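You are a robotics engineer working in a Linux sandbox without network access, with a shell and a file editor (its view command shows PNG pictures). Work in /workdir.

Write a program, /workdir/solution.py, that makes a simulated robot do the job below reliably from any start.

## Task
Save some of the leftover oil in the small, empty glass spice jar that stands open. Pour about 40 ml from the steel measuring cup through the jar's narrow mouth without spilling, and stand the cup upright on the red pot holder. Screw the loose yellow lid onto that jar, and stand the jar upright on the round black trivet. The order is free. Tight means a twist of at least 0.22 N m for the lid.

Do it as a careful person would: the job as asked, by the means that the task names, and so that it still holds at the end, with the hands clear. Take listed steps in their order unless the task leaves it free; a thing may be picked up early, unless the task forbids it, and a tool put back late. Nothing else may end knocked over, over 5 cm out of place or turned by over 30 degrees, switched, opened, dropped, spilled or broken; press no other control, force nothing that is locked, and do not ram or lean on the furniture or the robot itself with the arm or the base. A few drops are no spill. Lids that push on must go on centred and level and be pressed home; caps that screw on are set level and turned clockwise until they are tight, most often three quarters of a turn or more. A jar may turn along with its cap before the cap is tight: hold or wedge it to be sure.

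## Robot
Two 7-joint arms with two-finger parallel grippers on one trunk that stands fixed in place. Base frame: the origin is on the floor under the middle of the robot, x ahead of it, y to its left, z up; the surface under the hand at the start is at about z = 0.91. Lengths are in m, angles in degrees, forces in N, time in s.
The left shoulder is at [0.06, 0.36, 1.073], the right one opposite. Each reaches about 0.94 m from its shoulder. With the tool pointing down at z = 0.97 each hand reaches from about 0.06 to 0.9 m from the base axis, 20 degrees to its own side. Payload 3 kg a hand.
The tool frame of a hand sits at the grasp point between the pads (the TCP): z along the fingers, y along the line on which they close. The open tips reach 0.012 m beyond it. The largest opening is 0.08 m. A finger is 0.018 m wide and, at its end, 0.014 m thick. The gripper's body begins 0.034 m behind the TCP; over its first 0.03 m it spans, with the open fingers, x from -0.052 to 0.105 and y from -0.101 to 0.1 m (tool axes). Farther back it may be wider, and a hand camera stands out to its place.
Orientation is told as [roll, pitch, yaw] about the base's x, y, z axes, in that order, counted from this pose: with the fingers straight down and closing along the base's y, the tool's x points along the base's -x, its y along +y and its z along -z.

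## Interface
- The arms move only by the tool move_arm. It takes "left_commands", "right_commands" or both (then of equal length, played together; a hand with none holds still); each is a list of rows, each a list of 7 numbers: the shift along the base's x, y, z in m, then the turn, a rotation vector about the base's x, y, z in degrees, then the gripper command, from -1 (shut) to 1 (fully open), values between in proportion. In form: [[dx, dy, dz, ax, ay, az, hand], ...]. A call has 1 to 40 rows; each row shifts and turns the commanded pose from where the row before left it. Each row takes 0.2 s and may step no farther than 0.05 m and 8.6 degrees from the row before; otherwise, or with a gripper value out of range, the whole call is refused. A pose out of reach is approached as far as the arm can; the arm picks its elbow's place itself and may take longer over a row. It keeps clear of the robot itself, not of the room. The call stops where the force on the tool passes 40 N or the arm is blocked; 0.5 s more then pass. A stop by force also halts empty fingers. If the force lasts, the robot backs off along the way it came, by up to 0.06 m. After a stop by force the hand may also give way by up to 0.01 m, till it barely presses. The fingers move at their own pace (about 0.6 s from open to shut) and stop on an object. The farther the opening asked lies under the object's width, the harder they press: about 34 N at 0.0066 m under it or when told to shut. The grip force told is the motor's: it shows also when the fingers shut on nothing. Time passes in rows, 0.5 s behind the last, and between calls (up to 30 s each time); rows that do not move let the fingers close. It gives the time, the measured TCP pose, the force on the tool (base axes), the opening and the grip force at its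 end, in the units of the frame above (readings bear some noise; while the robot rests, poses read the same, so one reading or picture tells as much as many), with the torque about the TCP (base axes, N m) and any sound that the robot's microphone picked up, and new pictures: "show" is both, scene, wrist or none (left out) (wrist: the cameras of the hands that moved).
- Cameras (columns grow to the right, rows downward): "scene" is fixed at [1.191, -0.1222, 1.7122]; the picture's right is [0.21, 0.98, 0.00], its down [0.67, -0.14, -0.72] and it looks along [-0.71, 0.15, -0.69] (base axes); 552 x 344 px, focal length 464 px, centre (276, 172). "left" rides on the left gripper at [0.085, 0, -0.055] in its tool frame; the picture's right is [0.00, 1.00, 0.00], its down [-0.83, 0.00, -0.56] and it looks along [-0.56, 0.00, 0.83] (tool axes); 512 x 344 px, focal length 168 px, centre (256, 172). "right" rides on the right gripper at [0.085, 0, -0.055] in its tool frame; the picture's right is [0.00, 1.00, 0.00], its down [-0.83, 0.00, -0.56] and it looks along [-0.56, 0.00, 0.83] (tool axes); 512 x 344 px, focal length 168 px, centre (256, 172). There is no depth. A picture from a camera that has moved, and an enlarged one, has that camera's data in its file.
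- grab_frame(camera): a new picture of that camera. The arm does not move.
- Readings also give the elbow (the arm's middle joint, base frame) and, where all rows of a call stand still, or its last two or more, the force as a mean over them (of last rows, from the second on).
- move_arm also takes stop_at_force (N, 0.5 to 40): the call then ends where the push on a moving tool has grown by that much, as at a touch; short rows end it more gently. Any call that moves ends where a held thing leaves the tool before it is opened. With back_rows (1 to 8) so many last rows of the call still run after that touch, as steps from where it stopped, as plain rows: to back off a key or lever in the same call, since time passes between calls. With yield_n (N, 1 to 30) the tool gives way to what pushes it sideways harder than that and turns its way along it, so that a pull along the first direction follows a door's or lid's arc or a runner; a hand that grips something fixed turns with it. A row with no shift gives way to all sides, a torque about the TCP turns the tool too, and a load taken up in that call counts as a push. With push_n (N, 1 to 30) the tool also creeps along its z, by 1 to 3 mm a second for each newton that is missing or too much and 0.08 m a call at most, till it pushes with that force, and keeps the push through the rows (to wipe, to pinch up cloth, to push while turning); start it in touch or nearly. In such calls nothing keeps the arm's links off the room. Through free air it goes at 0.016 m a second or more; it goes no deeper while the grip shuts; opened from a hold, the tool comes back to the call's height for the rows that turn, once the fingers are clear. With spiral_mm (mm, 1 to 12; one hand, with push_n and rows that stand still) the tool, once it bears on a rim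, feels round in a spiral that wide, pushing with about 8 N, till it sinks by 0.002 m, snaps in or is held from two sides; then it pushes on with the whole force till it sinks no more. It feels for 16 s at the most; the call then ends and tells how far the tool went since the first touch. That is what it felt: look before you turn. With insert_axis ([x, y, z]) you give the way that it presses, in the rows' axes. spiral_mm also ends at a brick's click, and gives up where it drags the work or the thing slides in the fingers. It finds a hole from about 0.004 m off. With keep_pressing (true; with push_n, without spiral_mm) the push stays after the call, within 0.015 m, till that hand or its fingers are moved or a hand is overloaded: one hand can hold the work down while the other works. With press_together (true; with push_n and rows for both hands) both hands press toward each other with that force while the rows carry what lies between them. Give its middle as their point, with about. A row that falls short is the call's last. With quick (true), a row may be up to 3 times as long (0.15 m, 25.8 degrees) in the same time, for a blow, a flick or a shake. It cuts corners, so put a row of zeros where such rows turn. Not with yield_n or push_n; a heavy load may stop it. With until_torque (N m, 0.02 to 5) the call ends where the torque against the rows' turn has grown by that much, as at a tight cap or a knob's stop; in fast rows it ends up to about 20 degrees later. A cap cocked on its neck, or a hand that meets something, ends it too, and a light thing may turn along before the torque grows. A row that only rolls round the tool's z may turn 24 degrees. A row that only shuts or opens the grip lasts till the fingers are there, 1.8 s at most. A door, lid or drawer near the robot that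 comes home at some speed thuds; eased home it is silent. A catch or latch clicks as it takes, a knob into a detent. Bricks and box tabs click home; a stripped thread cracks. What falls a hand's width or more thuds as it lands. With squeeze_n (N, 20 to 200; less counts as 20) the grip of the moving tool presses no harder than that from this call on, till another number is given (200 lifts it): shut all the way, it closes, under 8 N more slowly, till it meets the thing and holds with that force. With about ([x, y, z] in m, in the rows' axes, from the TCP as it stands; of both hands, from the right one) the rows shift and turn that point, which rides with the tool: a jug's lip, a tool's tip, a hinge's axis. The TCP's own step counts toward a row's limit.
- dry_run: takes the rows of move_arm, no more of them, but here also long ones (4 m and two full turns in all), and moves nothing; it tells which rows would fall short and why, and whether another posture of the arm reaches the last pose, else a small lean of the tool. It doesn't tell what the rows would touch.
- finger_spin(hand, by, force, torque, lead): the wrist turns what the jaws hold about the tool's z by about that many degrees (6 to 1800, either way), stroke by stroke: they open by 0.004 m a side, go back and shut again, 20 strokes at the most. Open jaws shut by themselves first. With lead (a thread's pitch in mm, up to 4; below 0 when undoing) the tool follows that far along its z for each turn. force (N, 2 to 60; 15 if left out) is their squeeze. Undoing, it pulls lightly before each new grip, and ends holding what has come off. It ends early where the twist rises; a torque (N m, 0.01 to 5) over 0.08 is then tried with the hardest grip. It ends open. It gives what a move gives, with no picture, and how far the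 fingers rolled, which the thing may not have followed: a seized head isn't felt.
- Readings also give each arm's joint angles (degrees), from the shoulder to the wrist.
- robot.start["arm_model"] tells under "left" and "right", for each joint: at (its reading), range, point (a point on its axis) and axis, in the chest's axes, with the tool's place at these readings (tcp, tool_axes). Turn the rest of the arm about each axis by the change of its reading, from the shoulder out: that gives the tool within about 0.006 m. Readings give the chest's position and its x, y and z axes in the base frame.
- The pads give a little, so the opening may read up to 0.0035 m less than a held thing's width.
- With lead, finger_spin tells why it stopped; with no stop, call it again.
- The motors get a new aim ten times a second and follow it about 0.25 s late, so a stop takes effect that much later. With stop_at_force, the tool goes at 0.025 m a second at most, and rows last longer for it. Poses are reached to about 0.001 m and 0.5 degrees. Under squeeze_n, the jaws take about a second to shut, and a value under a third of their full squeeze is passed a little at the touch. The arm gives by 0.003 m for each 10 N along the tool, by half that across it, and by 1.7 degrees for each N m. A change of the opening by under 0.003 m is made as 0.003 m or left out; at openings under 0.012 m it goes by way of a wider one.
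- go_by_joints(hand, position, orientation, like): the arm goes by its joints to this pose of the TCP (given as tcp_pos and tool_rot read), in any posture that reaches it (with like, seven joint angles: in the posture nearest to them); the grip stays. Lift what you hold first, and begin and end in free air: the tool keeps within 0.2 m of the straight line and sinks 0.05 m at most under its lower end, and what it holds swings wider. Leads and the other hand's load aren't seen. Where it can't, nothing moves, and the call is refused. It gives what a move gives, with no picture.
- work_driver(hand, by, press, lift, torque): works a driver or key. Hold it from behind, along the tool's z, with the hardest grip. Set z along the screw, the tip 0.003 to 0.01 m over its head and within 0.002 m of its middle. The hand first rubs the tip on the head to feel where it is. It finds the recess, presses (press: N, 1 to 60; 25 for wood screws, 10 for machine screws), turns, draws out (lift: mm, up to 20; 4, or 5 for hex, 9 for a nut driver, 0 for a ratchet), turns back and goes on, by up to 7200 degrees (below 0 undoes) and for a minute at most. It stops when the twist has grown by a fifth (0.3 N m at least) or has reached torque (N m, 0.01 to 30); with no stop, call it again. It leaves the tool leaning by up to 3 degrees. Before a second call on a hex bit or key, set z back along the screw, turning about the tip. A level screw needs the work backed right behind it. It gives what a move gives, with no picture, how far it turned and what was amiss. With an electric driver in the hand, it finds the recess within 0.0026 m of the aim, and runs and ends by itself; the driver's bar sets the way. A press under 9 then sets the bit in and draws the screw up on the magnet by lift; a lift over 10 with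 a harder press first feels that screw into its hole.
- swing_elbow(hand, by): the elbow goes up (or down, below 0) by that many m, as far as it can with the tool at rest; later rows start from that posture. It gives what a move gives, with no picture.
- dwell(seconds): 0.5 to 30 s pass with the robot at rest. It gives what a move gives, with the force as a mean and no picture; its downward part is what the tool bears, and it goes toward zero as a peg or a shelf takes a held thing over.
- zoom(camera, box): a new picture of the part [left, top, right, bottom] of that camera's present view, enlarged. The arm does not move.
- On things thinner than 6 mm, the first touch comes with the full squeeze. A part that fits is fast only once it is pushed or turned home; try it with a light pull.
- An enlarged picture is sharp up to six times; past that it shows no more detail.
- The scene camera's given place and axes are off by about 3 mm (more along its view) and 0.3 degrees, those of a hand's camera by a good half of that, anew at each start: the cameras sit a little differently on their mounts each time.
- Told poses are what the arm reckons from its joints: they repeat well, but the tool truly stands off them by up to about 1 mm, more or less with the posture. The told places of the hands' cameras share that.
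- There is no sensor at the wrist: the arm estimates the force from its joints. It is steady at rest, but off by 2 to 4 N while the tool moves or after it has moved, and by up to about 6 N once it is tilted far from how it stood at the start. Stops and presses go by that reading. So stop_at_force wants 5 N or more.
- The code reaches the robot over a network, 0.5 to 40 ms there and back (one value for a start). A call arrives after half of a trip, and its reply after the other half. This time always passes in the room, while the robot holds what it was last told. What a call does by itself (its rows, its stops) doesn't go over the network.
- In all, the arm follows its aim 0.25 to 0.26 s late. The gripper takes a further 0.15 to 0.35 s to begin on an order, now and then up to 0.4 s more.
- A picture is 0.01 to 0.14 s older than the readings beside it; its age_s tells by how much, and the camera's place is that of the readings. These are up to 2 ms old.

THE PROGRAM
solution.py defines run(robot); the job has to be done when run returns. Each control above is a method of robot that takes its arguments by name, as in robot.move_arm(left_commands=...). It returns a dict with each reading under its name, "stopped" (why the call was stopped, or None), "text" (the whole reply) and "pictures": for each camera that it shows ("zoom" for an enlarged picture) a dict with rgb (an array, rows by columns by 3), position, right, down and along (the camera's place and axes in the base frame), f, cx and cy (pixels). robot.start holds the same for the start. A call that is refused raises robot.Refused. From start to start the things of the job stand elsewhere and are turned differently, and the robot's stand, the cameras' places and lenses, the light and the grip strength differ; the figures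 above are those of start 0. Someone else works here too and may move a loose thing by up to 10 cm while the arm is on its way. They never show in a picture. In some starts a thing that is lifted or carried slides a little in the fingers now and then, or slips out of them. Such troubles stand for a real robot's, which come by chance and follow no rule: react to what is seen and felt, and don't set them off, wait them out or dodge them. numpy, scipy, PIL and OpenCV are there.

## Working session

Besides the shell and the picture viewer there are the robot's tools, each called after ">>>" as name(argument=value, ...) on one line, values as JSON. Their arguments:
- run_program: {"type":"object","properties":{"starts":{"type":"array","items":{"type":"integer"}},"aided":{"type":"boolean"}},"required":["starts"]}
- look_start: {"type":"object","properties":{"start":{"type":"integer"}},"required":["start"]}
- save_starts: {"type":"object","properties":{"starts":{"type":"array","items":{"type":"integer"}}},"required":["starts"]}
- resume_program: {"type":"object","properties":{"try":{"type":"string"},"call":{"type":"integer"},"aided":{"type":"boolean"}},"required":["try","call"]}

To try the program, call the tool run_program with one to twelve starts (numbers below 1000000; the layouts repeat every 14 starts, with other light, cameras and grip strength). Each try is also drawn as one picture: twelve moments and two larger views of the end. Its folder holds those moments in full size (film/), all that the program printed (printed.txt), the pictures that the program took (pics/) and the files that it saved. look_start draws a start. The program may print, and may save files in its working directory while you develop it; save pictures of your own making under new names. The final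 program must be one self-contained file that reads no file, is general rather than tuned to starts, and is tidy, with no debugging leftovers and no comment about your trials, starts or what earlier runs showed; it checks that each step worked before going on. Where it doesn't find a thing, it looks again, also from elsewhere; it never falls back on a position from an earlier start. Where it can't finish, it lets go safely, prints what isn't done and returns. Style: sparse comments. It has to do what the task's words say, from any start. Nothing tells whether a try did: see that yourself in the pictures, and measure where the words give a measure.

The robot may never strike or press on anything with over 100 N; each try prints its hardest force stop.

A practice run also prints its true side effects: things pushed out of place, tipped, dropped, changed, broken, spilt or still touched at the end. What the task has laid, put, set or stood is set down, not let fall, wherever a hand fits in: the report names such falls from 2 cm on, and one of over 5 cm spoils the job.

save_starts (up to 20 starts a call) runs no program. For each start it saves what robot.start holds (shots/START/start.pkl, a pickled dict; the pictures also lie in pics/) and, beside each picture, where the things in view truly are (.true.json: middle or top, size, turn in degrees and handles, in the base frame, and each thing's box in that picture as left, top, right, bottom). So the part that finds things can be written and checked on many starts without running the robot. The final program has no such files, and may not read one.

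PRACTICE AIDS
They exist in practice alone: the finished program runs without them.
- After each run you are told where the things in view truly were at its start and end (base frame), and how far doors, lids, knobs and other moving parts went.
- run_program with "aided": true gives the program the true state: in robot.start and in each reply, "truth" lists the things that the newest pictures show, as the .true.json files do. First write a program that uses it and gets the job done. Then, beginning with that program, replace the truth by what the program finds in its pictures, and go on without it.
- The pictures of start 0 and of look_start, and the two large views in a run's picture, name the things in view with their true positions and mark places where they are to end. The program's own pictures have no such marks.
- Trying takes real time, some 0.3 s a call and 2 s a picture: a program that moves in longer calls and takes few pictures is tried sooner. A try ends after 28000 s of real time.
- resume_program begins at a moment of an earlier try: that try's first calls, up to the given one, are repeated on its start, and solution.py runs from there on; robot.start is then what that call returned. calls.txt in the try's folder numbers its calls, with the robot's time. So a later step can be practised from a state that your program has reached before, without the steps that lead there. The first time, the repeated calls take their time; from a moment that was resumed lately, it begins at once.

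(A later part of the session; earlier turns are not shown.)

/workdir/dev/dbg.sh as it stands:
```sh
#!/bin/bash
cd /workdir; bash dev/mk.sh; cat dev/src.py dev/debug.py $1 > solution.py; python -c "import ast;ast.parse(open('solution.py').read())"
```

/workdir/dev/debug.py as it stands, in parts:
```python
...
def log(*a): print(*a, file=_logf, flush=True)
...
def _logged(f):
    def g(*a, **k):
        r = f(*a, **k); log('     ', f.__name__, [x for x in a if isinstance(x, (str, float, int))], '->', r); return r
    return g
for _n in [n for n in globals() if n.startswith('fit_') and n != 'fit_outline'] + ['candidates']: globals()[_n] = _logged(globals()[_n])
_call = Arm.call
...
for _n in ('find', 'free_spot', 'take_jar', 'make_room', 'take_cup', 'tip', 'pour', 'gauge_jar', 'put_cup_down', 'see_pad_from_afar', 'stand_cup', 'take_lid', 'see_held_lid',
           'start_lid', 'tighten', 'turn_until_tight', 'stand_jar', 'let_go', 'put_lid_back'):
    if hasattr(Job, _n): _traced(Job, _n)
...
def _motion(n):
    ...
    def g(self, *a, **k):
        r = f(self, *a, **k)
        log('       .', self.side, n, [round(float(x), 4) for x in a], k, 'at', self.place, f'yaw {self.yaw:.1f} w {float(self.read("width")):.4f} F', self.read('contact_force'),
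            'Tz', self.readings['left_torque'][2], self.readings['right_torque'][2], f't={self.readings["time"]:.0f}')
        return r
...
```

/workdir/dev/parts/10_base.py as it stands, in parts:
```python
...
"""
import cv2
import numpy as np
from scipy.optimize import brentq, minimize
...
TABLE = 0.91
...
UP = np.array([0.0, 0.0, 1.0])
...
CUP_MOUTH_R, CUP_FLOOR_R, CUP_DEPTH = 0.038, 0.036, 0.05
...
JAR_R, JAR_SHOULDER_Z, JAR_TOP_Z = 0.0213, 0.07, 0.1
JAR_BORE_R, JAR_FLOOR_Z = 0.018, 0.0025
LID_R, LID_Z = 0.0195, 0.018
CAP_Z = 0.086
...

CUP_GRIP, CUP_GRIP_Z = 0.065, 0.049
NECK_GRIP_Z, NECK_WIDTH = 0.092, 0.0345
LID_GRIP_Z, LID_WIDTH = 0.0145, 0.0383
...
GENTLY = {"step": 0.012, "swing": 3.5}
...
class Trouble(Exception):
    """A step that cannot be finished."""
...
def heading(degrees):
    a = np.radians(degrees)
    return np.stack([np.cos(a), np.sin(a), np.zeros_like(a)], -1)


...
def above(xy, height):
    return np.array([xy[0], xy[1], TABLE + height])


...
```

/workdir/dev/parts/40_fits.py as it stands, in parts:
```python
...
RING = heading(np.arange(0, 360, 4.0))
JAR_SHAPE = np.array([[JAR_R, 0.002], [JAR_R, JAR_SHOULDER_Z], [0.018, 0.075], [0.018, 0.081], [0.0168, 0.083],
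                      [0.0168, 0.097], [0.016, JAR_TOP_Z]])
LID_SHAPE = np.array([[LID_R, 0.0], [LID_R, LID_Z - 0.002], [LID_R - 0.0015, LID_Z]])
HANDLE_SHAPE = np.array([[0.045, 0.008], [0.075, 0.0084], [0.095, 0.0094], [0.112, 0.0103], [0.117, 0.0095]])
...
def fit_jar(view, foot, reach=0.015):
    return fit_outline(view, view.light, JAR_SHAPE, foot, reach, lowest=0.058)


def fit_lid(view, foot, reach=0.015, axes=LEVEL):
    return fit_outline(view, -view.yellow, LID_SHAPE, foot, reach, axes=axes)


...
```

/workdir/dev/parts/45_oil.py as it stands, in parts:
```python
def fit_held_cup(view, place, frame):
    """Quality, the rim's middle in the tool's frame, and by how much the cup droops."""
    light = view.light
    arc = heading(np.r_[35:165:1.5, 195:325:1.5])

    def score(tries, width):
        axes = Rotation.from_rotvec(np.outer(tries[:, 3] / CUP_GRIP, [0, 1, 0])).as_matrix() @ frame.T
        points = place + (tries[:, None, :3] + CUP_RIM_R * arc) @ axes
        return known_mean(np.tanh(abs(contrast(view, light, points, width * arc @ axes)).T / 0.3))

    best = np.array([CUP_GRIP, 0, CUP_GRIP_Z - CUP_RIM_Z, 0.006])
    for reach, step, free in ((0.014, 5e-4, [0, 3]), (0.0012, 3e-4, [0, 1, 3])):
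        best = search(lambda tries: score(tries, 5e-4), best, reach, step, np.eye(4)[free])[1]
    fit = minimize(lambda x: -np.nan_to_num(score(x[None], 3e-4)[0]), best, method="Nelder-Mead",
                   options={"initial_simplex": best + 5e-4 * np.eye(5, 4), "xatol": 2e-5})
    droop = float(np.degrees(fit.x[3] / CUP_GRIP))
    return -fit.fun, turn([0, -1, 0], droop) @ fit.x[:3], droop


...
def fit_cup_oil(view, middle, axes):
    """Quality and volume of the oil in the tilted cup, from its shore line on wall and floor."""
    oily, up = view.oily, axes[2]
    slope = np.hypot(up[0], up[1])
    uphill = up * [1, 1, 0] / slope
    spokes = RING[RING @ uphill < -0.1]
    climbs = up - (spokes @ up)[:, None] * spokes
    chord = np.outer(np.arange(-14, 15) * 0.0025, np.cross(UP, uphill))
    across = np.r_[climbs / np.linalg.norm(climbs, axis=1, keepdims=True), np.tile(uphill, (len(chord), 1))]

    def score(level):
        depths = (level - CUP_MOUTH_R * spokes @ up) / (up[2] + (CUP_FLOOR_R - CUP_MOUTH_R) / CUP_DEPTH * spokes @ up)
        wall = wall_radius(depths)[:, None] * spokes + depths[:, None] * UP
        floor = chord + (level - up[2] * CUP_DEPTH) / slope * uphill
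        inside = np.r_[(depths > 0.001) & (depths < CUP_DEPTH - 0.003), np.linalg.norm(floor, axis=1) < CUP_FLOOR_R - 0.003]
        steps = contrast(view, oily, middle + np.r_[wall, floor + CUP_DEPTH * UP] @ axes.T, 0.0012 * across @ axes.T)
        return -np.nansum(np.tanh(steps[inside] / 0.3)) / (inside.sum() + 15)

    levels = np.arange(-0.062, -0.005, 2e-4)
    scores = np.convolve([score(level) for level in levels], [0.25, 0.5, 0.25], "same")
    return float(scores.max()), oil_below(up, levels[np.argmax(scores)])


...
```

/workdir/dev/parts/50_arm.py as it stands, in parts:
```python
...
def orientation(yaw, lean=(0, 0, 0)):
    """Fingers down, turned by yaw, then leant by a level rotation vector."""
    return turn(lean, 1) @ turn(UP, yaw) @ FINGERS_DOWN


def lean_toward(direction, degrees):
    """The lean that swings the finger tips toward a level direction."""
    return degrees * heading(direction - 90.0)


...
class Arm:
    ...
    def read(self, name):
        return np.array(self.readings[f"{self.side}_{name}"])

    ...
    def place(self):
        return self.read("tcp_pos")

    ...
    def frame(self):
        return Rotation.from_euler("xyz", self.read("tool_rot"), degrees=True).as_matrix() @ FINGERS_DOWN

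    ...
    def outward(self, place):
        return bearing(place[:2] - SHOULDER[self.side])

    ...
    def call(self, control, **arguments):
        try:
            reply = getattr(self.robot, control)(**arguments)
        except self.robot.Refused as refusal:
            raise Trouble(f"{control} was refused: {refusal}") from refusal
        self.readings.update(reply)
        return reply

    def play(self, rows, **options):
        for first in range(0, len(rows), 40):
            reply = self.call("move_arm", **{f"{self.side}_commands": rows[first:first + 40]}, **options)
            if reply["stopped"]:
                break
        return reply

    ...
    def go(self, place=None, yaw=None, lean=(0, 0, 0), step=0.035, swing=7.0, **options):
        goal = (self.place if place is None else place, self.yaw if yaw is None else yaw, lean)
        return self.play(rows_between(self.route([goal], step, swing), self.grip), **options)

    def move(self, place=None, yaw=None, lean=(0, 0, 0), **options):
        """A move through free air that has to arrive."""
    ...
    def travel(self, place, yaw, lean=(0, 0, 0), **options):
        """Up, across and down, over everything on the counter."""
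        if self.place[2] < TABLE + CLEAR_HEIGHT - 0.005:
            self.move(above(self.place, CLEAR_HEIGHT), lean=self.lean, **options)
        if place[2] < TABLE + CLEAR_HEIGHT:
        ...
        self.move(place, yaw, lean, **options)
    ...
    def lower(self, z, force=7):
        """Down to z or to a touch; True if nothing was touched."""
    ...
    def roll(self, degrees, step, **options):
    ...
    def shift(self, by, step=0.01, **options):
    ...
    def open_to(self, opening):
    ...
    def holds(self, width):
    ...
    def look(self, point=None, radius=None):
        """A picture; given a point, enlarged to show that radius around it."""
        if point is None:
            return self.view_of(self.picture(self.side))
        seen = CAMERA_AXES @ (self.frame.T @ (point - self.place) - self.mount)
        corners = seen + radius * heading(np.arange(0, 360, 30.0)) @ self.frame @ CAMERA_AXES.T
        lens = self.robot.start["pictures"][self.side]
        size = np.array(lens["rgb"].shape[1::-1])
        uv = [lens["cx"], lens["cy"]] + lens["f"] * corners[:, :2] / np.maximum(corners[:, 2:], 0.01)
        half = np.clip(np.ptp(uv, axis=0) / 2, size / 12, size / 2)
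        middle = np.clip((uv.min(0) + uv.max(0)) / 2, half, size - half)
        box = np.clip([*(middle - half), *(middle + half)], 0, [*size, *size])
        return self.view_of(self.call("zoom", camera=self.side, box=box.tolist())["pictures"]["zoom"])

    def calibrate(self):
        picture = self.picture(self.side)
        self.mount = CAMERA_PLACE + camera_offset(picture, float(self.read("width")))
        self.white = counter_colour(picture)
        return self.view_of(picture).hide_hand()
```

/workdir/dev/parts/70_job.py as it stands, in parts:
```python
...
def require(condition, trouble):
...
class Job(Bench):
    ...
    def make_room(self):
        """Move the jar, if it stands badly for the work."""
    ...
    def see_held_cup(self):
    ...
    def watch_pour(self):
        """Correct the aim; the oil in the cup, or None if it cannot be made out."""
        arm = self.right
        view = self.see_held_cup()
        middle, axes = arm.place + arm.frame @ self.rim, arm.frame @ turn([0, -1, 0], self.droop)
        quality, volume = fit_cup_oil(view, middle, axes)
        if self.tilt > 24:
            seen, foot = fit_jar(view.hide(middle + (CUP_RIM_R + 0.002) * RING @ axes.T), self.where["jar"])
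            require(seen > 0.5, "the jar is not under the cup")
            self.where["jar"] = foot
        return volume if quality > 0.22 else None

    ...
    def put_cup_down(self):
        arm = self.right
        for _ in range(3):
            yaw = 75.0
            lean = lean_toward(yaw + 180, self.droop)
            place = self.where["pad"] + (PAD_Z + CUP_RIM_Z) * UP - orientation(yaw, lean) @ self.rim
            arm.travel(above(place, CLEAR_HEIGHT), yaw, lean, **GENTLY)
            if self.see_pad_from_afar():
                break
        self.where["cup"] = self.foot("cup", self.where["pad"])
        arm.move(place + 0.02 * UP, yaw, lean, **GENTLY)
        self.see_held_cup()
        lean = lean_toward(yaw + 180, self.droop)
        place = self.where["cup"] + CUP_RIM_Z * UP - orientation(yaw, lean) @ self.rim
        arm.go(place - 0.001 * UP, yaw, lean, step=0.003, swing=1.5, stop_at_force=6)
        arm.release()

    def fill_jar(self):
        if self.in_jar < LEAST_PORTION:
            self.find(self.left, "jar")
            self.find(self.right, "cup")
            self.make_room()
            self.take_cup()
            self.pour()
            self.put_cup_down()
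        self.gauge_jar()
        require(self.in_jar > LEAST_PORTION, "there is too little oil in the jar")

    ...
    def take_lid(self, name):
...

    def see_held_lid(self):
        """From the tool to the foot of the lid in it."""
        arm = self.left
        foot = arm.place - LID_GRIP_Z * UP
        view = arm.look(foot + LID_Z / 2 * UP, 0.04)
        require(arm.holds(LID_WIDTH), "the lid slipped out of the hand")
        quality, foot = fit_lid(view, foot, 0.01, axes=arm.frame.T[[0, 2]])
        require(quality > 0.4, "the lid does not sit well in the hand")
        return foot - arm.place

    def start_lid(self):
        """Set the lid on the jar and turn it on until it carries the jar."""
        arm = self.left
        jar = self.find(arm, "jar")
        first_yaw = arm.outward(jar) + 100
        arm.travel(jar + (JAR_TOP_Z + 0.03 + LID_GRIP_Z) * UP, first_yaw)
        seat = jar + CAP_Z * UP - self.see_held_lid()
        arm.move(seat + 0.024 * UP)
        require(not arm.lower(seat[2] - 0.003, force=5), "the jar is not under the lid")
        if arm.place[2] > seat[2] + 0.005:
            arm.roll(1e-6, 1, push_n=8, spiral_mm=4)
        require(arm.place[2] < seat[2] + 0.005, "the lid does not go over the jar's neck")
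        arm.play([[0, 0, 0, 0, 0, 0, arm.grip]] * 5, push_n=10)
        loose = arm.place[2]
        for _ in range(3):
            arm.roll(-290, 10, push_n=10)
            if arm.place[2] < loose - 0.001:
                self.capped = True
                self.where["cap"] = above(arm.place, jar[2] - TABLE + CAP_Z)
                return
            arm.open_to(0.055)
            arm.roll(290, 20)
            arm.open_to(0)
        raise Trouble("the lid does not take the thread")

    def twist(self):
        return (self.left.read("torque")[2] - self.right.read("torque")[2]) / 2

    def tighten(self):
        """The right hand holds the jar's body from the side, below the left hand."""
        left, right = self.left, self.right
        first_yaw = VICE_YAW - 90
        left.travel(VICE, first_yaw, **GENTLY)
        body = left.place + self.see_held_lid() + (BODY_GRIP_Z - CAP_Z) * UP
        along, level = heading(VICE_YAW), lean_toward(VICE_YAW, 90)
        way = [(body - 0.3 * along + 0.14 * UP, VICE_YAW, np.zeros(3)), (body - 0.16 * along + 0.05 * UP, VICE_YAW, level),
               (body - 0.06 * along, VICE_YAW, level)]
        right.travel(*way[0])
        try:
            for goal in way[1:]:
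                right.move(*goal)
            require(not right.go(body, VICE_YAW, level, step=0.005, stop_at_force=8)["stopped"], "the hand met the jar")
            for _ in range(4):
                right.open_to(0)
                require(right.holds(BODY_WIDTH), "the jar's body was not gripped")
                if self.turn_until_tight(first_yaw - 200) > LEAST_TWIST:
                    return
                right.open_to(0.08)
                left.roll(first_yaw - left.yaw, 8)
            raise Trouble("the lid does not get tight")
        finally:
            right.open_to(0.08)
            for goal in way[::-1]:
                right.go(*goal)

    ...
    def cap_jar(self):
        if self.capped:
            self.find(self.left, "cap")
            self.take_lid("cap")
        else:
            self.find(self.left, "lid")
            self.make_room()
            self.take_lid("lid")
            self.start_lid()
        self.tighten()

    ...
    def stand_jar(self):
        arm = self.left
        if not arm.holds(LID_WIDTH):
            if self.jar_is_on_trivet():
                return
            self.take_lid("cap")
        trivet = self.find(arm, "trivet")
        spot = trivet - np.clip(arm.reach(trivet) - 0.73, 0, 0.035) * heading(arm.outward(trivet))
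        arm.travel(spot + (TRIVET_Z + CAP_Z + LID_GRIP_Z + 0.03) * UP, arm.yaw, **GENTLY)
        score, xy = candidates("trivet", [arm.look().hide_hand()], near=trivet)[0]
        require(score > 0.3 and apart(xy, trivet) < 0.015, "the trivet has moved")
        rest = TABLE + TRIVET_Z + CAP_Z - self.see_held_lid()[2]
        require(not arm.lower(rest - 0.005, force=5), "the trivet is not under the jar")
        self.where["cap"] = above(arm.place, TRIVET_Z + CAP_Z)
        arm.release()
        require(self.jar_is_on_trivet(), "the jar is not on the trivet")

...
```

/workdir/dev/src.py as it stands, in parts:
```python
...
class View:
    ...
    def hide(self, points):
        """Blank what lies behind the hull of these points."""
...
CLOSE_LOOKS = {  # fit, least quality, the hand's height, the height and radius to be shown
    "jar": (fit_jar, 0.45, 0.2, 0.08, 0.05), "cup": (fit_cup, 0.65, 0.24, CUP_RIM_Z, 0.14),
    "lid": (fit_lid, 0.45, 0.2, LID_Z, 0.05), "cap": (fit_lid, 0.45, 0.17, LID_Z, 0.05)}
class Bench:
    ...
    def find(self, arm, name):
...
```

View /workdir/dev/t.png

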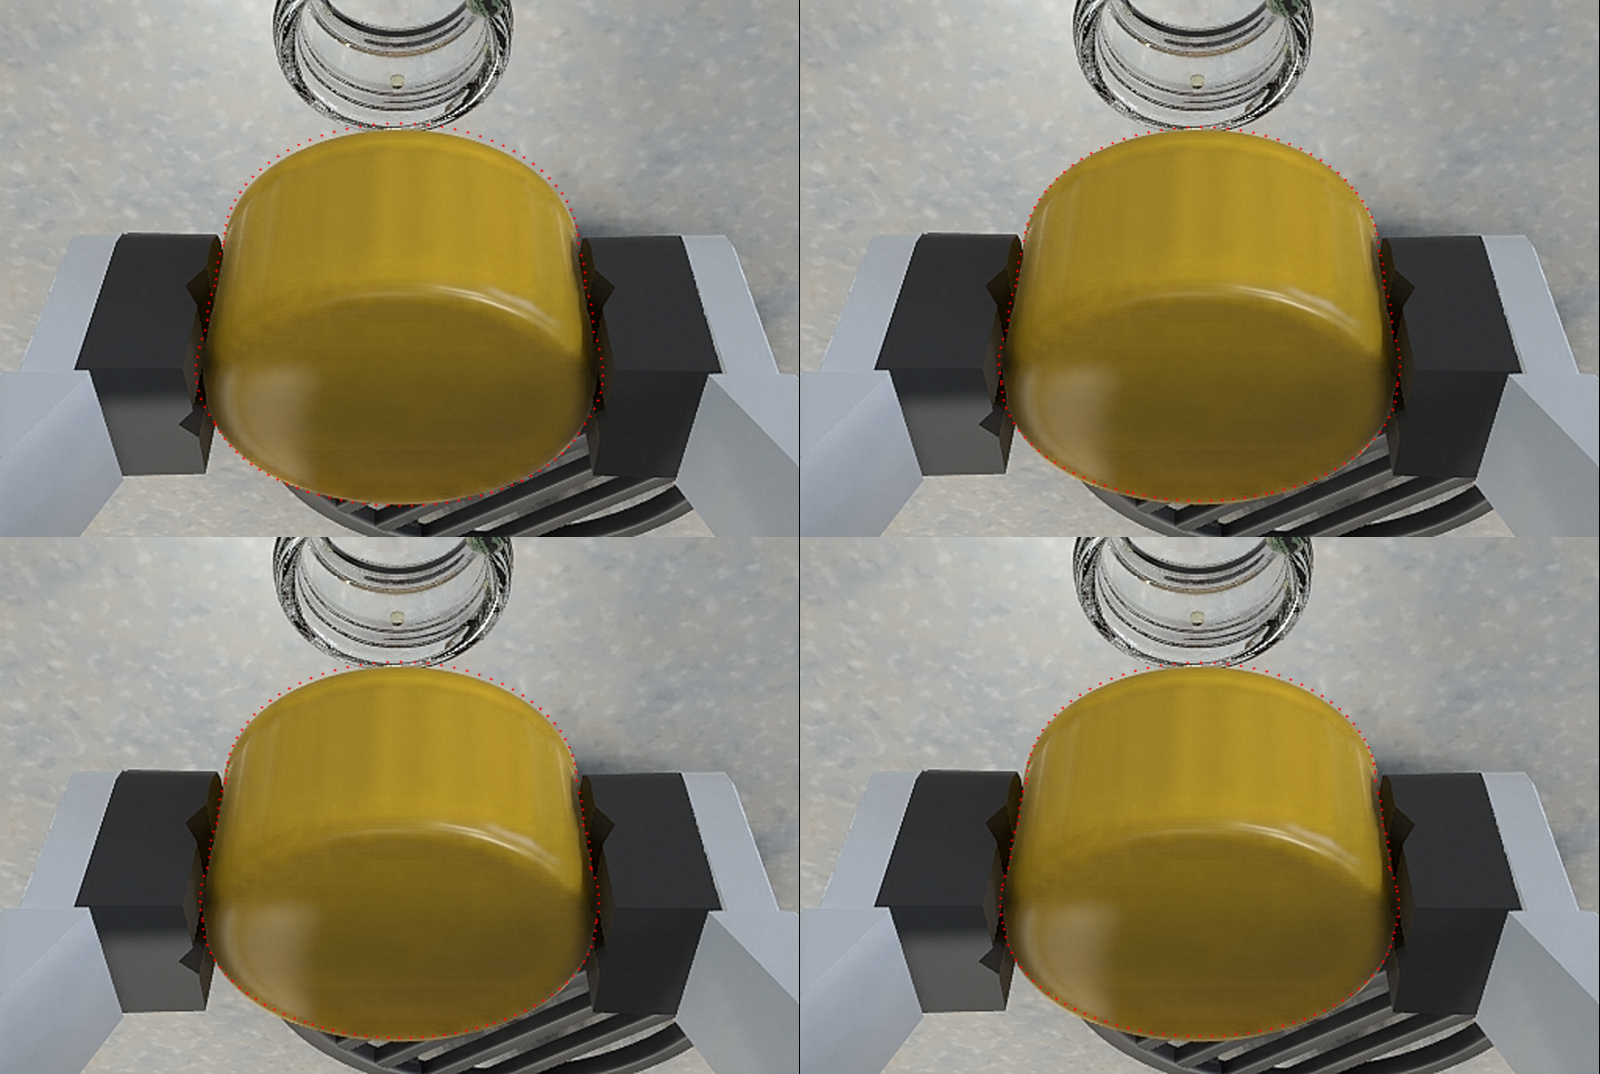

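```bash
cd /workdir; python - <<'EOF'
def sub(p,*pairs):
    p='/workdir/dev/'+p; s=open(p).read()
    for a,b in pairs:
        assert a in s,(p,a)
        s=s.replace(a,b)
    open(p,'w').write(s)
sub('parts/10_base.py',("LID_R, LID_Z = 0.0195, 0.018","LID_R, LID_Z, NECK_R = 0.0193, 0.018, 0.0168"),("CUP_GRIP, CUP_GRIP_Z = 0.065","CUP_GRIP, CUP_GRIP_Z = 0.054"))
sub('parts/40_fits.py',("[[LID_R, 0.0], [LID_R, LID_Z - 0.002], [LID_R - 0.0015, LID_Z]]","[[LID_R, 0.0], [LID_R, 0.015], [0.0187, 0.017], [0.017, LID_Z]]"),
    ("[0.0168, 0.083],\n                      [0.0168, 0.097]","[NECK_R, 0.083],\n                      [NECK_R, 0.097]"))
sub('parts/45_oil.py',("arc = heading(np.r_[35:165:1.5, 195:325:1.5])","arc = heading(np.arange(-160, 161, 2.0))"),
    ("levels = np.arange(-0.062, -0.005, 2e-4)","levels = np.arange(up[2] * CUP_DEPTH - slope * CUP_FLOOR_R + 0.008, -0.005, 2e-4)"))
sub('parts/50_arm.py',('''        if point is None:
            return self.view_of''','''        self.call("dwell", seconds=0.5)
        if point is None:
            return self.view_of'''),('''        picture = self.picture(self.side)
        self.mount''','''        self.call("dwell", seconds=0.5)
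        picture = self.picture(self.side)
        self.mount'''))
s=open('/workdir/dev/parts/70_job.py').read()
a=s.index('    def see_held_lid'); b=s.index('    def twist')
s=s[:a]+'''    def see_held_lid(self):
        """The foot of the lid, in the tool's frame."""
        arm = self.left
        foot = arm.place - LID_GRIP_Z * UP
        view = arm.look(foot + LID_Z / 2 * UP, 0.04)
        require(arm.holds(LID_WIDTH), "the lid slipped out of the hand")
        quality, foot = fit_lid(view, foot, 0.01, axes=arm.frame.T[[0, 2]])
        require(quality > 0.45, "the lid does not sit well in the hand")
        return arm.frame.T @ (foot - arm.place)

    def set_lid_on(self):
        """The fit is close, so the lid is tilted, hooked against the neck with its low edge, and then levelled."""
        arm, jar = self.left, self.where["jar"]
        yaw = arm.outward(jar) + 65
        arm.travel(jar + (JAR_TOP_Z + 0.025 + LID_GRIP_Z) * UP, yaw)
        held = self.see_held_lid()
        view = arm.look(jar + 0.08 * UP, 0.05)
        view.hide(arm.place + arm.frame @ held + (LID_R + 0.002) * RING + np.array([-0.001, LID_Z])[:, None, None] * UP)
        quality, jar = fit_jar(view, jar)
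        require(quality > 0.55, "the jar is not under the lid")
        self.where["jar"] = jar

        def pose(outside, depth, tilt):
            lean = lean_toward(yaw + 180, tilt)
            edge = jar + (NECK_R + outside) * heading(yaw) + (JAR_TOP_Z - depth) * UP
            return edge - orientation(yaw, lean) @ (held - [NECK_R + 0.0004, 0, 0]), yaw, lean

        arm.move(*pose(0.004, -0.004, 15))
        for stage in ((0.004, 0.0033, 15), (-0.002, 0.0033, 15), (-0.002, 0.0033, 0), (0, 0.006, 0)):
            if arm.go(*pose(*stage), step=0.001, swing=1.5, stop_at_force=7)["stopped"]:
                arm.shift(0.02 * UP)
                raise Trouble("the lid does not go over the jar's neck")
        seat = jar[2] + CAP_Z + held[2]
        require(not arm.lower(seat - 0.004, force=5) and arm.place[2] < seat + 0.005, "the lid does not seat")

    def start_thread(self):
        """Pressed down, the jar stays put while the lid is turned on far enough to carry it."""
        arm = self.left
        arm.play([[0, 0, 0, 0, 0, 0, arm.grip]] * 5, push_n=10)
        loose = arm.place[2]
        for _ in range(3):
            arm.roll(-240, 8, push_n=10)
            if arm.place[2] < loose - 0.001:
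                self.capped = True
                self.where["cap"] = above(arm.place, self.where["jar"][2] - TABLE + CAP_Z)
                return
            arm.open_to(0.055)
            arm.roll(240, 16)
            arm.open_to(0)
        raise Trouble("the lid does not take the thread")

'''+s[b:]
open('/workdir/dev/parts/70_job.py','w').write(s)
sub('parts/70_job.py',("if self.tilt > 24:","if self.tilt > 30:"),
 ("body = left.place + self.see_held_lid() + (BODY","body = left.place + left.frame @ self.see_held_lid() + (BODY"),
 ("CAP_Z - self.see_held_lid()[2]","CAP_Z + self.see_held_lid()[2]"),
 ('''            self.find(self.left, "lid")
            self.make_room()
            self.take_lid("lid")
            self.start_lid()
''','''            self.find(self.left, "jar")
            self.find(self.left, "lid")
            self.make_room()
            self.take_lid("lid")
            self.set_lid_on()
            self.start_thread()
'''),
 ('''        self.where["cup"] = self.foot("cup", self.where["pad"])
        arm.move(place + 0.02 * UP, yaw, lean, **GENTLY)
        self.see_held_cup()
''','''        self.where["cup"] = self.foot("cup", self.where["pad"])
        self.handle_votes[:] = 0
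        arm.go(place + 0.025 * UP, yaw, lean, step=0.005, stop_at_force=6)
        with suppress(Trouble):
            self.see_held_cup()
'''))
sub('parts/10_base.py',("import cv2\n","from contextlib import suppress\n\nimport cv2\n"))
sub('debug.py',("'start_lid'","'set_lid_on', 'start_thread'"),('''w {float(self.read("width")):.4f} F''','''w {float(self.read("width")):.4f} g {float(self.read("gripper_force"))} F'''),
  ("for _n in [n for n in globals()","CLOSE_LOOKS = {k: (_logged(v[0]), *v[1:]) for k, v in CLOSE_LOOKS.items()}\nfor _n in [n for n in globals()"))
EOF
bash dev/dbg.sh
cat > dev/lg.sh <<'EOF'
#!/bin/bash
# compact log
sed -E "s/np.float64//g; s/array//g; s/stopped in row ([0-9]+) \([a-z]+ hand\): (.{40})[^[]*/row \1 \2 /; s/([0-9]\.[0-9]{4})[0-9]+/\1/g; s/ +/ /g" /workdir/runs/$1/log.txt
EOF
```

```text
(no output)
```

>>> run_program(starts=[0,3], aided=true)

```text
start 0: the program ran to its end; ended at 448 s after 236 calls; force stops 0; side effects: none; picture: runs/019_start0/film.png
truly, at the start (base frame, m): measuring cup middle [0.466, -0.008, 0.936], turned -79.0 degrees; paprika jar middle [0.683, 0.045, 0.96], turned 35.0 degrees; pot holder middle [0.484, -0.272, 0.916], turned -13.0 degrees; trivet top [0.718, 0.281, 0.928], turned 23.0 degrees; lid middle [0.52, 0.12, 0.919], turned 90.0 degrees; lid middle [0.54, -0.43, 1.004], turned 90.0 degrees; trivet middle [0.718, 0.281, 0.919], turned 23.0 degrees; oregano jar middle [0.54, -0.43, 0.96], turned 90.0 degrees
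truly, at the end (base frame, m): measuring cup middle [0.49, -0.239, 0.947], turned 75.0 degrees; paprika jar middle [0.713, 0.282, 0.978], turned -113.0 degrees; pot holder middle [0.484, -0.272, 0.916], turned -13.0 degrees; trivet top [0.718, 0.281, 0.928], turned 23.0 degrees; lid middle [0.54, -0.43, 1.004], turned 90.0 degrees; pepper mill middle [0.48, -0.65, 1.0], turned 90.0 degrees; salt shaker middle [0.53, -0.57, 0.954], turned 90.0 degrees; oregano jar middle [0.54, -0.43, 0.96], turned 90.0 degrees
truly, parts that move: heat dial turns from 0 (shut) to 180 (open) degrees: 0 at the start, 0 to 0 on the way, 0 at the end; kitchen timer's dial turns from 0 (shut) to 355 (open) degrees: 0 at the start, 0 to 0 on the way, 0 at the end
Done.

start 3: the program ran to its end; ended at 742 s after 373 calls; force stops 0; side effects: none; picture: runs/019_start3/film.png
truly, at the start (base frame, m): measuring cup middle [0.406, 0.008, 0.936], turned 162.0 degrees; paprika jar middle [0.386, 0.151, 0.96], turned 133.0 degrees; pot holder middle [0.484, -0.213, 0.916], turned -17.0 degrees; trivet top [0.629, 0.232, 0.928], turned -59.0 degrees; trivet middle [0.629, 0.232, 0.919], turned -59.0 degrees; lid middle [0.49, -0.43, 1.004], turned 90.0 degrees; stoneware crock middle [0.95, -0.1, 1.043], turned -19.0 degrees
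truly, at the end (base frame, m): measuring cup middle [0.488, -0.181, 0.946], turned 76.0 degrees; paprika jar middle [0.624, 0.217, 0.978], turned -41.0 degrees; pot holder middle [0.484, -0.213, 0.916], turned -17.0 degrees; trivet top [0.629, 0.232, 0.928], turned -59.0 degrees; lid middle [0.49, -0.43, 1.004], turned 90.0 degrees; pepper mill middle [0.43, -0.65, 1.0], turned 90.0 degrees; salt shaker middle [0.48, -0.57, 0.954], turned 90.0 degrees; oregano jar middle [0.49, -0.43, 0.96], turned 90.0 degrees; hot sauce bottle middle [0.45, -0.75, 1.001], turned 90.0 degrees
truly, parts that move: heat dial turns from 0 (shut) to 180 (open) degrees: 0 at the start, 0 to 0 on the way, 0 at the end; kitchen timer's dial turns from 0 (shut) to 355 (open) degrees: 0 at the start, 0 to 0 on the way, 0 at the end
Trying again: the lid does not get tight.
Done.
```

```bash
cd /workdir; ls runs | tail; bash dev/lg.sh 019_start3 | grep -E "roll|turn_until|open_to|TROUBLE|IN_JAR|fit_jar_oil" | cut -c1-260 | head -80
```

```text
014_start18
014_start8
015_start0
015_start3
016_start3
016_start8
017_start0
018_start0
019_start0
019_start3
 . left open_to [0.0] {} at [0.3858 0.1512 1.0029] yaw 0.0 w 0.0334 g 20.0 F [0.8 0.1 2.9] Tz 0.01 0.0 t=40
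 . left open_to [0.08] {} at [0.5794 0.0492 1.0026] yaw 0.0 w 0.0800 g 0.0 F [-0.1 -0.6 0.5] Tz 0.17 -0.03 t=55
 . right open_to [0.05] {} at [ 0.3302 -0.5189 1.3004] yaw -0.0 w 0.0499 g 0.1 F [ 0.9 -0.6 0.1] Tz 0.18 -0.01 t=69
 . right open_to [0.0] {} at [0.3947 0.0114 0.9588] yaw 162.4 w 0.0168 g 20.3 F [-0.7 -2.3 0.4] Tz 0.04 0.16 t=87
 . right open_to [0.08] {} at [ 0.4918 -0.1704 0.9714] yaw 75.2 w 0.0800 g 0.1 F [ 0.3 -1.5 -1. ] Tz 0.1 0.16 t=257
IN_JAR by cup 39.5000
 fit_jar_oil [] -> (0.7658, (40.2061))
 . left open_to [0.0] {} at [0.4697 0.1198 0.924 ] yaw -50.8 w 0.0387 g 20.0 F [ 0. -0.6 0.5] Tz 0.07 0.01 t=312
 . left roll [-240.0, 8.0] {'push_n': 10} at [0.5791 0.0484 1.0098] yaw -206.2 w 0.0387 g 19.8 F [-0.6 -0.1 9.3] Tz 0.34 0.08 t=338
 . right open_to [0.0] {} at [0.5593 0.15 1.0582] yaw 94.8 w 0.0428 g 20.0 F [ 0.7 -2.7 -1.6] Tz 0.14 0.38 t=369
>> turn_until_tight [-195.0]
 . left roll [-40.0, 1.0] {'until_torque': 0.48} at [0.5595 0.1504 1.1303] yaw -34.7 w 0.0387 g 20.3 F [-0.9 -0.2 -0.6] Tz 0.28 0.02 t=380
 . left roll [-40.0, 1.0] {'until_torque': (0.2299)} at [0.5597 0.1503 1.13 ] yaw -41.7 w 0.0387 g 20.7 F [-0.6 0.5 -1.6] Tz 0.2 0.16 t=382
 . left roll [-40.0, 1.0] {'until_torque': (0.3399)} at [0.56 0.1503 1.1302] yaw -47.0 w 0.0387 g 20.0 F [ 0.7 0.6 -1.4] Tz 0.24 0.04 t=385
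 . left roll [-40.0, 1.0] {'until_torque': (0.26)} at [0.5605 0.1503 1.1301] yaw -47.7 w 0.0387 g 19.8 F [ 0.2 0.8 -2.6] Tz 0.24 0.11 t=386
 . left roll [-40.0, 1.0] {'until_torque': (0.295)} at [0.5607 0.1503 1.1304] yaw -49.5 w 0.0387 g 19.7 F [ 0.5 -0.2 -2.5] Tz 0.12 0.13 t=387
 . left roll [-40.0, 1.0] {'until_torque': (0.365)} at [0.5608 0.1503 1.1299] yaw -51.1 w 0.0387 g 20.3 F [ 0.6 0.1 -1.1] Tz -0.05 0.28 t=388
 . left roll [-40.0, 1.0] {'until_torque': (0.525)} at [0.5609 0.1505 1.1297] yaw -58.0 w 0.0387 g 20.1 F [-0.7 1.1 -1.2] Tz 0.11 0.06 t=392
 . left roll [-40.0, 1.0] {'until_torque': (0.3349)} at [0.5614 0.1508 1.1292] yaw -59.2 w 0.0387 g 20.3 F [ 0. -0.4 -0.3] Tz 0.0 0.18 t=393
 . left roll [-40.0, 1.0] {'until_torque': (0.4499)} at [0.5616 0.1508 1.1299] yaw -61.2 w 0.0387 g 20.1 F [ 1. 1. -1.6] Tz 0.18 0.27 t=394
 . left roll [-40.0, 1.0] {'until_torque': (0.405)} at [0.562 0.1507 1.1295] yaw -62.5 w 0.0387 g 20.3 F [ 0.3 0.1 -1.5] Tz 0.17 0.25 t=395
 . left roll [-40.0, 1.0] {'until_torque': (0.3999)} at [0.5621 0.1505 1.1298] yaw -64.1 w 0.0387 g 19.8 F [ 1.5 -0.3 -0.6] Tz 0.18 0.24 t=396
 . left roll [-40.0, 1.0] {'until_torque': (0.39)} at [0.5626 0.1501 1.1294] yaw -65.4 w 0.0385 g 20.2 F [ 0.9 -0.4 -0.8] Tz 0.23 0.13 t=398
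 . left roll [-40.0, 1.0] {'until_torque': (0.31)} at [0.5628 0.1502 1.1293] yaw -67.0 w 0.0385 g 19.7 F [ 0.5 -0.1 -1.4] Tz -0.02 0.29 t=399
 . left roll [-40.0, 1.0] {'until_torque': (0.515)} at [0.563 0.15 1.1295] yaw -69.5 w 0.0385 g 20.1 F [ 0.9 0.4 -3.4] Tz 0.31 0.33 t=400
 . left roll [-40.0, 1.0] {'until_torque': (0.37)} at [0.563 0.15 1.1291] yaw -74.3 w 0.0382 g 18.6 F [ 1.1 -0.3 -2.2] Tz 0.43 0.15 t=402
<< turn_until_tight 0.26
 . right open_to [0.08] {} at [0.5629 0.1489 1.0575] yaw 83.5 w 0.0800 g 0.1 F [ 0.3 -1.8 -1.4] Tz 0.12 0.42 t=404
 . left roll [78.8026, 8.0] {} at [0.5629 0.1498 1.1293] yaw 4.8 w 0.0382 g 19.2 F [ 1.3 0.3 -2.1] Tz 0.1 0.23 t=406
 . right open_to [0.0] {} at [0.563 0.1489 1.0573] yaw 83.5 w 0.0424 g 19.9 F [-0.4 -2.6 -1.4] Tz 0.2 0.25 t=408
>> turn_until_tight [-195.0]
 . left roll [-40.0, 1.0] {'until_torque': 0.48} at [0.5633 0.1499 1.1289] yaw 1.7 w 0.0382 g 19.2 F [ 0.9 -0.7 -1.1] Tz 0.51 0.08 t=409
 . left roll [-40.0, 1.0] {'until_torque': (0.24)} at [0.5635 0.1498 1.1289] yaw 0.2 w 0.0382 g 19.1 F [ 0.2 1.5 -1.1] Tz 0.5 0.15 t=411
 . left roll [-40.0, 1.0] {'until_torque': (0.28)} at [0.5641 0.1498 1.1286] yaw -5.6 w 0.0381 g 18.7 F [ 1.8 1. -1.3] Tz 0.28 0.18 t=413
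 . left roll [-40.0, 1.0] {'until_torque': (0.4049)} at [0.5645 0.1495 1.129 ] yaw -7.2 w 0.0381 g 18.9 F [ 0.9 0.7 -1.7] Tz 0.43 0.12 t=414
 . left roll [-40.0, 1.0] {'until_torque': (0.3)} at [0.565 0.1497 1.1283] yaw -9.2 w 0.0382 g 19.1 F [ 1.2 0.1 -1.3] Tz 0.26 0.18 t=416
 . left roll [-40.0, 1.0] {'until_torque': (0.415)} at [0.5654 0.1494 1.128 ] yaw -10.6 w 0.0382 g 18.6 F [ 0.1 0.9 -1.2] Tz 0.26 0.2 t=417
 . left roll [-40.0, 1.0] {'until_torque': (0.425)} at [0.5658 0.1493 1.128 ] yaw -12.2 w 0.0382 g 19.7 F [ 0.5 0.3 -0.4] Tz 0.26 0.09 t=418
 . left roll [-40.0, 1.0] {'until_torque': (0.37)} at [0.5661 0.1493 1.1278] yaw -13.1 w 0.0382 g 19.0 F [ 0.7 -0.1 -1.1] Tz 0.44 0.1 t=419
 . left roll [-40.0, 1.0] {'until_torque': (0.2850)} at [0.5666 0.149 1.1278] yaw -15.5 w 0.0384 g 19.6 F [ 0.7 0.5 -1.5] Tz 0.2 0.19 t=421
 . left roll [-40.0, 1.0] {'until_torque': (0.4499)} at [0.5671 0.1492 1.1279] yaw -17.9 w 0.0385 g 20.0 F [ 0.1 -0.2 -1.2] Tz -0.04 0.22 t=422
 . left roll [-40.0, 1.0] {'until_torque': (0.585)} at [0.5669 0.1491 1.1275] yaw -19.6 w 0.0385 g 19.9 F [-0.3 0.6 -1.8] Tz 0.14 0.19 t=424
 . left roll [-40.0, 1.0] {'until_torque': (0.48)} at [0.5673 0.1491 1.1273] yaw -21.5 w 0.0385 g 19.9 F [ 0.5 1.8 -0.6] Tz 0.1 0.16 t=425
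 . left roll [-40.0, 1.0] {'until_torque': (0.485)} at [0.5677 0.1488 1.1277] yaw -23.7 w 0.0387 g 20.3 F [-0.1 0.3 -1.4] Tz 0.1 0.12 t=426
 . left roll [-40.0, 1.0] {'until_torque': (0.4649)} at [0.5681 0.1487 1.1268] yaw -24.7 w 0.0385 g 20.2 F [ 0.7 -0.5 -2.3] Tz 0.3 0.11 t=427
 . left roll [-40.0, 1.0] {'until_torque': (0.36)} at [0.5685 0.1487 1.1268] yaw -26.7 w 0.0387 g 19.9 F [ 0.4 0.7 -1.2] Tz 0.17 0.2 t=428
<< turn_until_tight 0.0099
 . right open_to [0.08] {} at [0.5663 0.1477 1.0548] yaw 68.3 w 0.0795 g 0.0 F [ 0.2 -3.3 -1.7] Tz 0.27 0.12 t=430
 . left roll [30.8063, 8.0] {} at [0.5681 0.1495 1.1265] yaw 4.6 w 0.0387 g 20.1 F [ 0.8 0.4 -1.4] Tz 0.07 0.15 t=431
 . right open_to [0.0] {} at [0.5666 0.1476 1.0546] yaw 68.3 w 0.0424 g 20.2 F [ 0.4 -2.9 -1.7] Tz 0.03 0.18 t=433
>> turn_until_tight [-195.0]
 . left roll [-40.0, 1.0] {'until_torque': 0.48} at [0.5682 0.1473 1.1264] yaw -6.0 w 0.0387 g 19.6 F [ 0.5 -0.2 -1.4] Tz -0.11 0.59 t=436
 . left roll [-40.0, 1.0] {'until_torque': (0.7549)} at [0.5677 0.1484 1.1267] yaw -30.8 w 0.0382 g 19.8 F [-0.5 1.8 -2.2] Tz 0.26 0.15 t=444
 . left roll [-40.0, 1.0] {'until_torque': (0.35)} at [0.568 0.1481 1.127 ] yaw -32.2 w 0.0382 g 19.1 F [ 1.6 0.3 -1.8] Tz 0.25 0.13 t=446
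 . left roll [-40.0, 1.0] {'until_torque': (0.345)} at [0.5681 0.148 1.127 ] yaw -33.4 w 0.0382 g 19.3 F [ 1.2 0.4 -2.5] Tz 0.34 0.15 t=447
 . left roll [-40.0, 1.0] {'until_torque': (0.3099)} at [0.5683 0.1483 1.1274] yaw -35.4 w 0.0382 g 19.3 F [ 1.6 0.8 -2. ] Tz 0.26 0.2 t=448
 . left roll [-40.0, 1.0] {'until_torque': (0.375)} at [0.5687 0.1483 1.1269] yaw -36.3 w 0.0382 g 19.4 F [ 1.6 0.1 -0.8] Tz 0.36 0.07 t=449
 . left roll [-40.0, 1.0] {'until_torque': (0.26)} at [0.5688 0.1484 1.1269] yaw -37.7 w 0.0382 g 19.1 F [ 0.8 -0.3 -2.2] Tz 0.31 0.11 t=450
 . left roll [-40.0, 1.0] {'until_torque': (0.305)} at [0.5692 0.1483 1.1272] yaw -38.6 w 0.0382 g 19.2 F [ 1.1 0.5 -1.4] Tz 0.43 0.05 t=451
 . left roll [-40.0, 1.0] {'until_torque': (0.2149)} at [0.5694 0.1475 1.1268] yaw -40.2 w 0.0382 g 18.8 F [ 1.1 -0.7 -1.5] Tz 0.18 0.26 t=453
 . left roll [-40.0, 1.0] {'until_torque': (0.445)} at [0.5695 0.1478 1.1266] yaw -41.7 w 0.0382 g 19.3 F [ 0.8 0.9 -0.9] Tz 0.38 0.15 t=454
 . left roll [-40.0, 1.0] {'until_torque': (0.29)} at [0.5696 0.1479 1.1268] yaw -43.0 w 0.0382 g 19.1 F [ 0.7 1. -0.7] Tz 0.26 0.21 t=455
 . left roll [-40.0, 1.0] {'until_torque': (0.38)} at [0.5698 0.1479 1.1265] yaw -44.1 w 0.0382 g 19.3 F [ 1.1 -0.3 -1.4] Tz 0.45 0.03 t=456
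 . left roll [-40.0, 1.0] {'until_torque': (0.1949)} at [0.5699 0.1478 1.1264] yaw -45.0 w 0.0382 g 19.6 F [ 0.7 0.2 -0.8] Tz 0.4 0.19 t=457
 . left roll [-40.0, 1.0] {'until_torque': (0.3)} at [0.5702 0.1477 1.1264] yaw -59.6 w 0.0382 g 18.9 F [ 1.3 1.1 -1. ] Tz 0.42 -0.08 t=461
 . left roll [-40.0, 1.0] {'until_torque': (0.1549)} at [0.5705 0.1478 1.1263] yaw -60.8 w 0.0382 g 19.2 F [ 0.8 -0.4 -1.2] Tz 0.21 -0.01 t=462
<< turn_until_tight 0.185
 . right open_to [0.08] {} at [0.5699 0.1449 1.0536] yaw 54.6 w 0.0796 g 0.1 F [ 0.3 -1.7 -1.5] Tz 0.0 0.21 t=464
 . left roll [65.3985, 8.0] {} at [0.5706 0.1476 1.1263] yaw 4.7 w 0.0382 g 19.3 F [-0.3 0.2 -2. ] Tz 0.24 0.24 t=466
 . right open_to [0.0] {} at [0.5699 0.1444 1.0534] yaw 54.5 w 0.0424 g 19.6 F [ 0.1 -2.9 -1.9] Tz 0.2 0.17 t=468
>> turn_until_tight [-195.0]
 . left roll [-40.0, 1.0] {'until_torque': 0.48} at [0.5702 0.1474 1.1263] yaw -0.5 w 0.0384 g 19.3 F [ 2.2 1.1 -1.2] Tz 0.3 0.15 t=471
 . left roll [-40.0, 1.0] {'until_torque': (0.42)} at [0.5704 0.1473 1.1269] yaw -2.1 w 0.0384 g 19.5 F [ 2.3 -0.3 -1. ] Tz 0.49 0.0 t=472
 . left roll [-40.0, 1.0] {'until_torque': (0.25)} at [0.5708 0.1475 1.127 ] yaw -5.5 w 0.0384 g 19.6 F [ 2.6 0.2 -1.5] Tz 0.44 -0.05 t=474
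 . left roll [-40.0, 1.0] {'until_torque': (0.25)} at [0.571 0.1476 1.1267] yaw -18.0 w 0.0384 g 19.3 F [ 3.8 -0.7 0.3] Tz 0.51 -0.16 t=478
 . left roll [-40.0, 1.0] {'until_torque': (0.1599)} at [0.5713 0.1473 1.1271] yaw -18.6 w 0.0384 g 19.2 F [ 1.6 -1. -0.4] Tz 0.44 0.05 t=479
 . left roll [-40.0, 1.0] {'until_torque': (0.3)} at [0.5717 0.1475 1.127 ] yaw -26.9 w 0.0384 g 19.4 F [ 1.6 0.8 -1.1] Tz 0.65 -0.2 t=484
 . left roll [-40.0, 1.0] {'until_torque': 0.12} at [0.5717 0.1474 1.127 ] yaw -35.0 w 0.0385 g 19.4 F [ 0.8 -0.8 -0.5] Tz 0.22 0.25 t=487
 . left roll [-40.0, 1.0] {'until_torque': (0.51)} at [0.572 0.1477 1.1265] yaw -49.1 w 0.0385 g 19.8 F [ 3.2 -1.3 0.2] Tz 0.46 0.09 t=492
 . left roll [-40.0, 1.0] {'until_torque': (0.31)} at [0.5719 0.148 1.1267] yaw -52.5 w 0.0385 g 19.5 F [ 1.5 0.1 -3.4] Tz 0.75 -0.16 t=494
```

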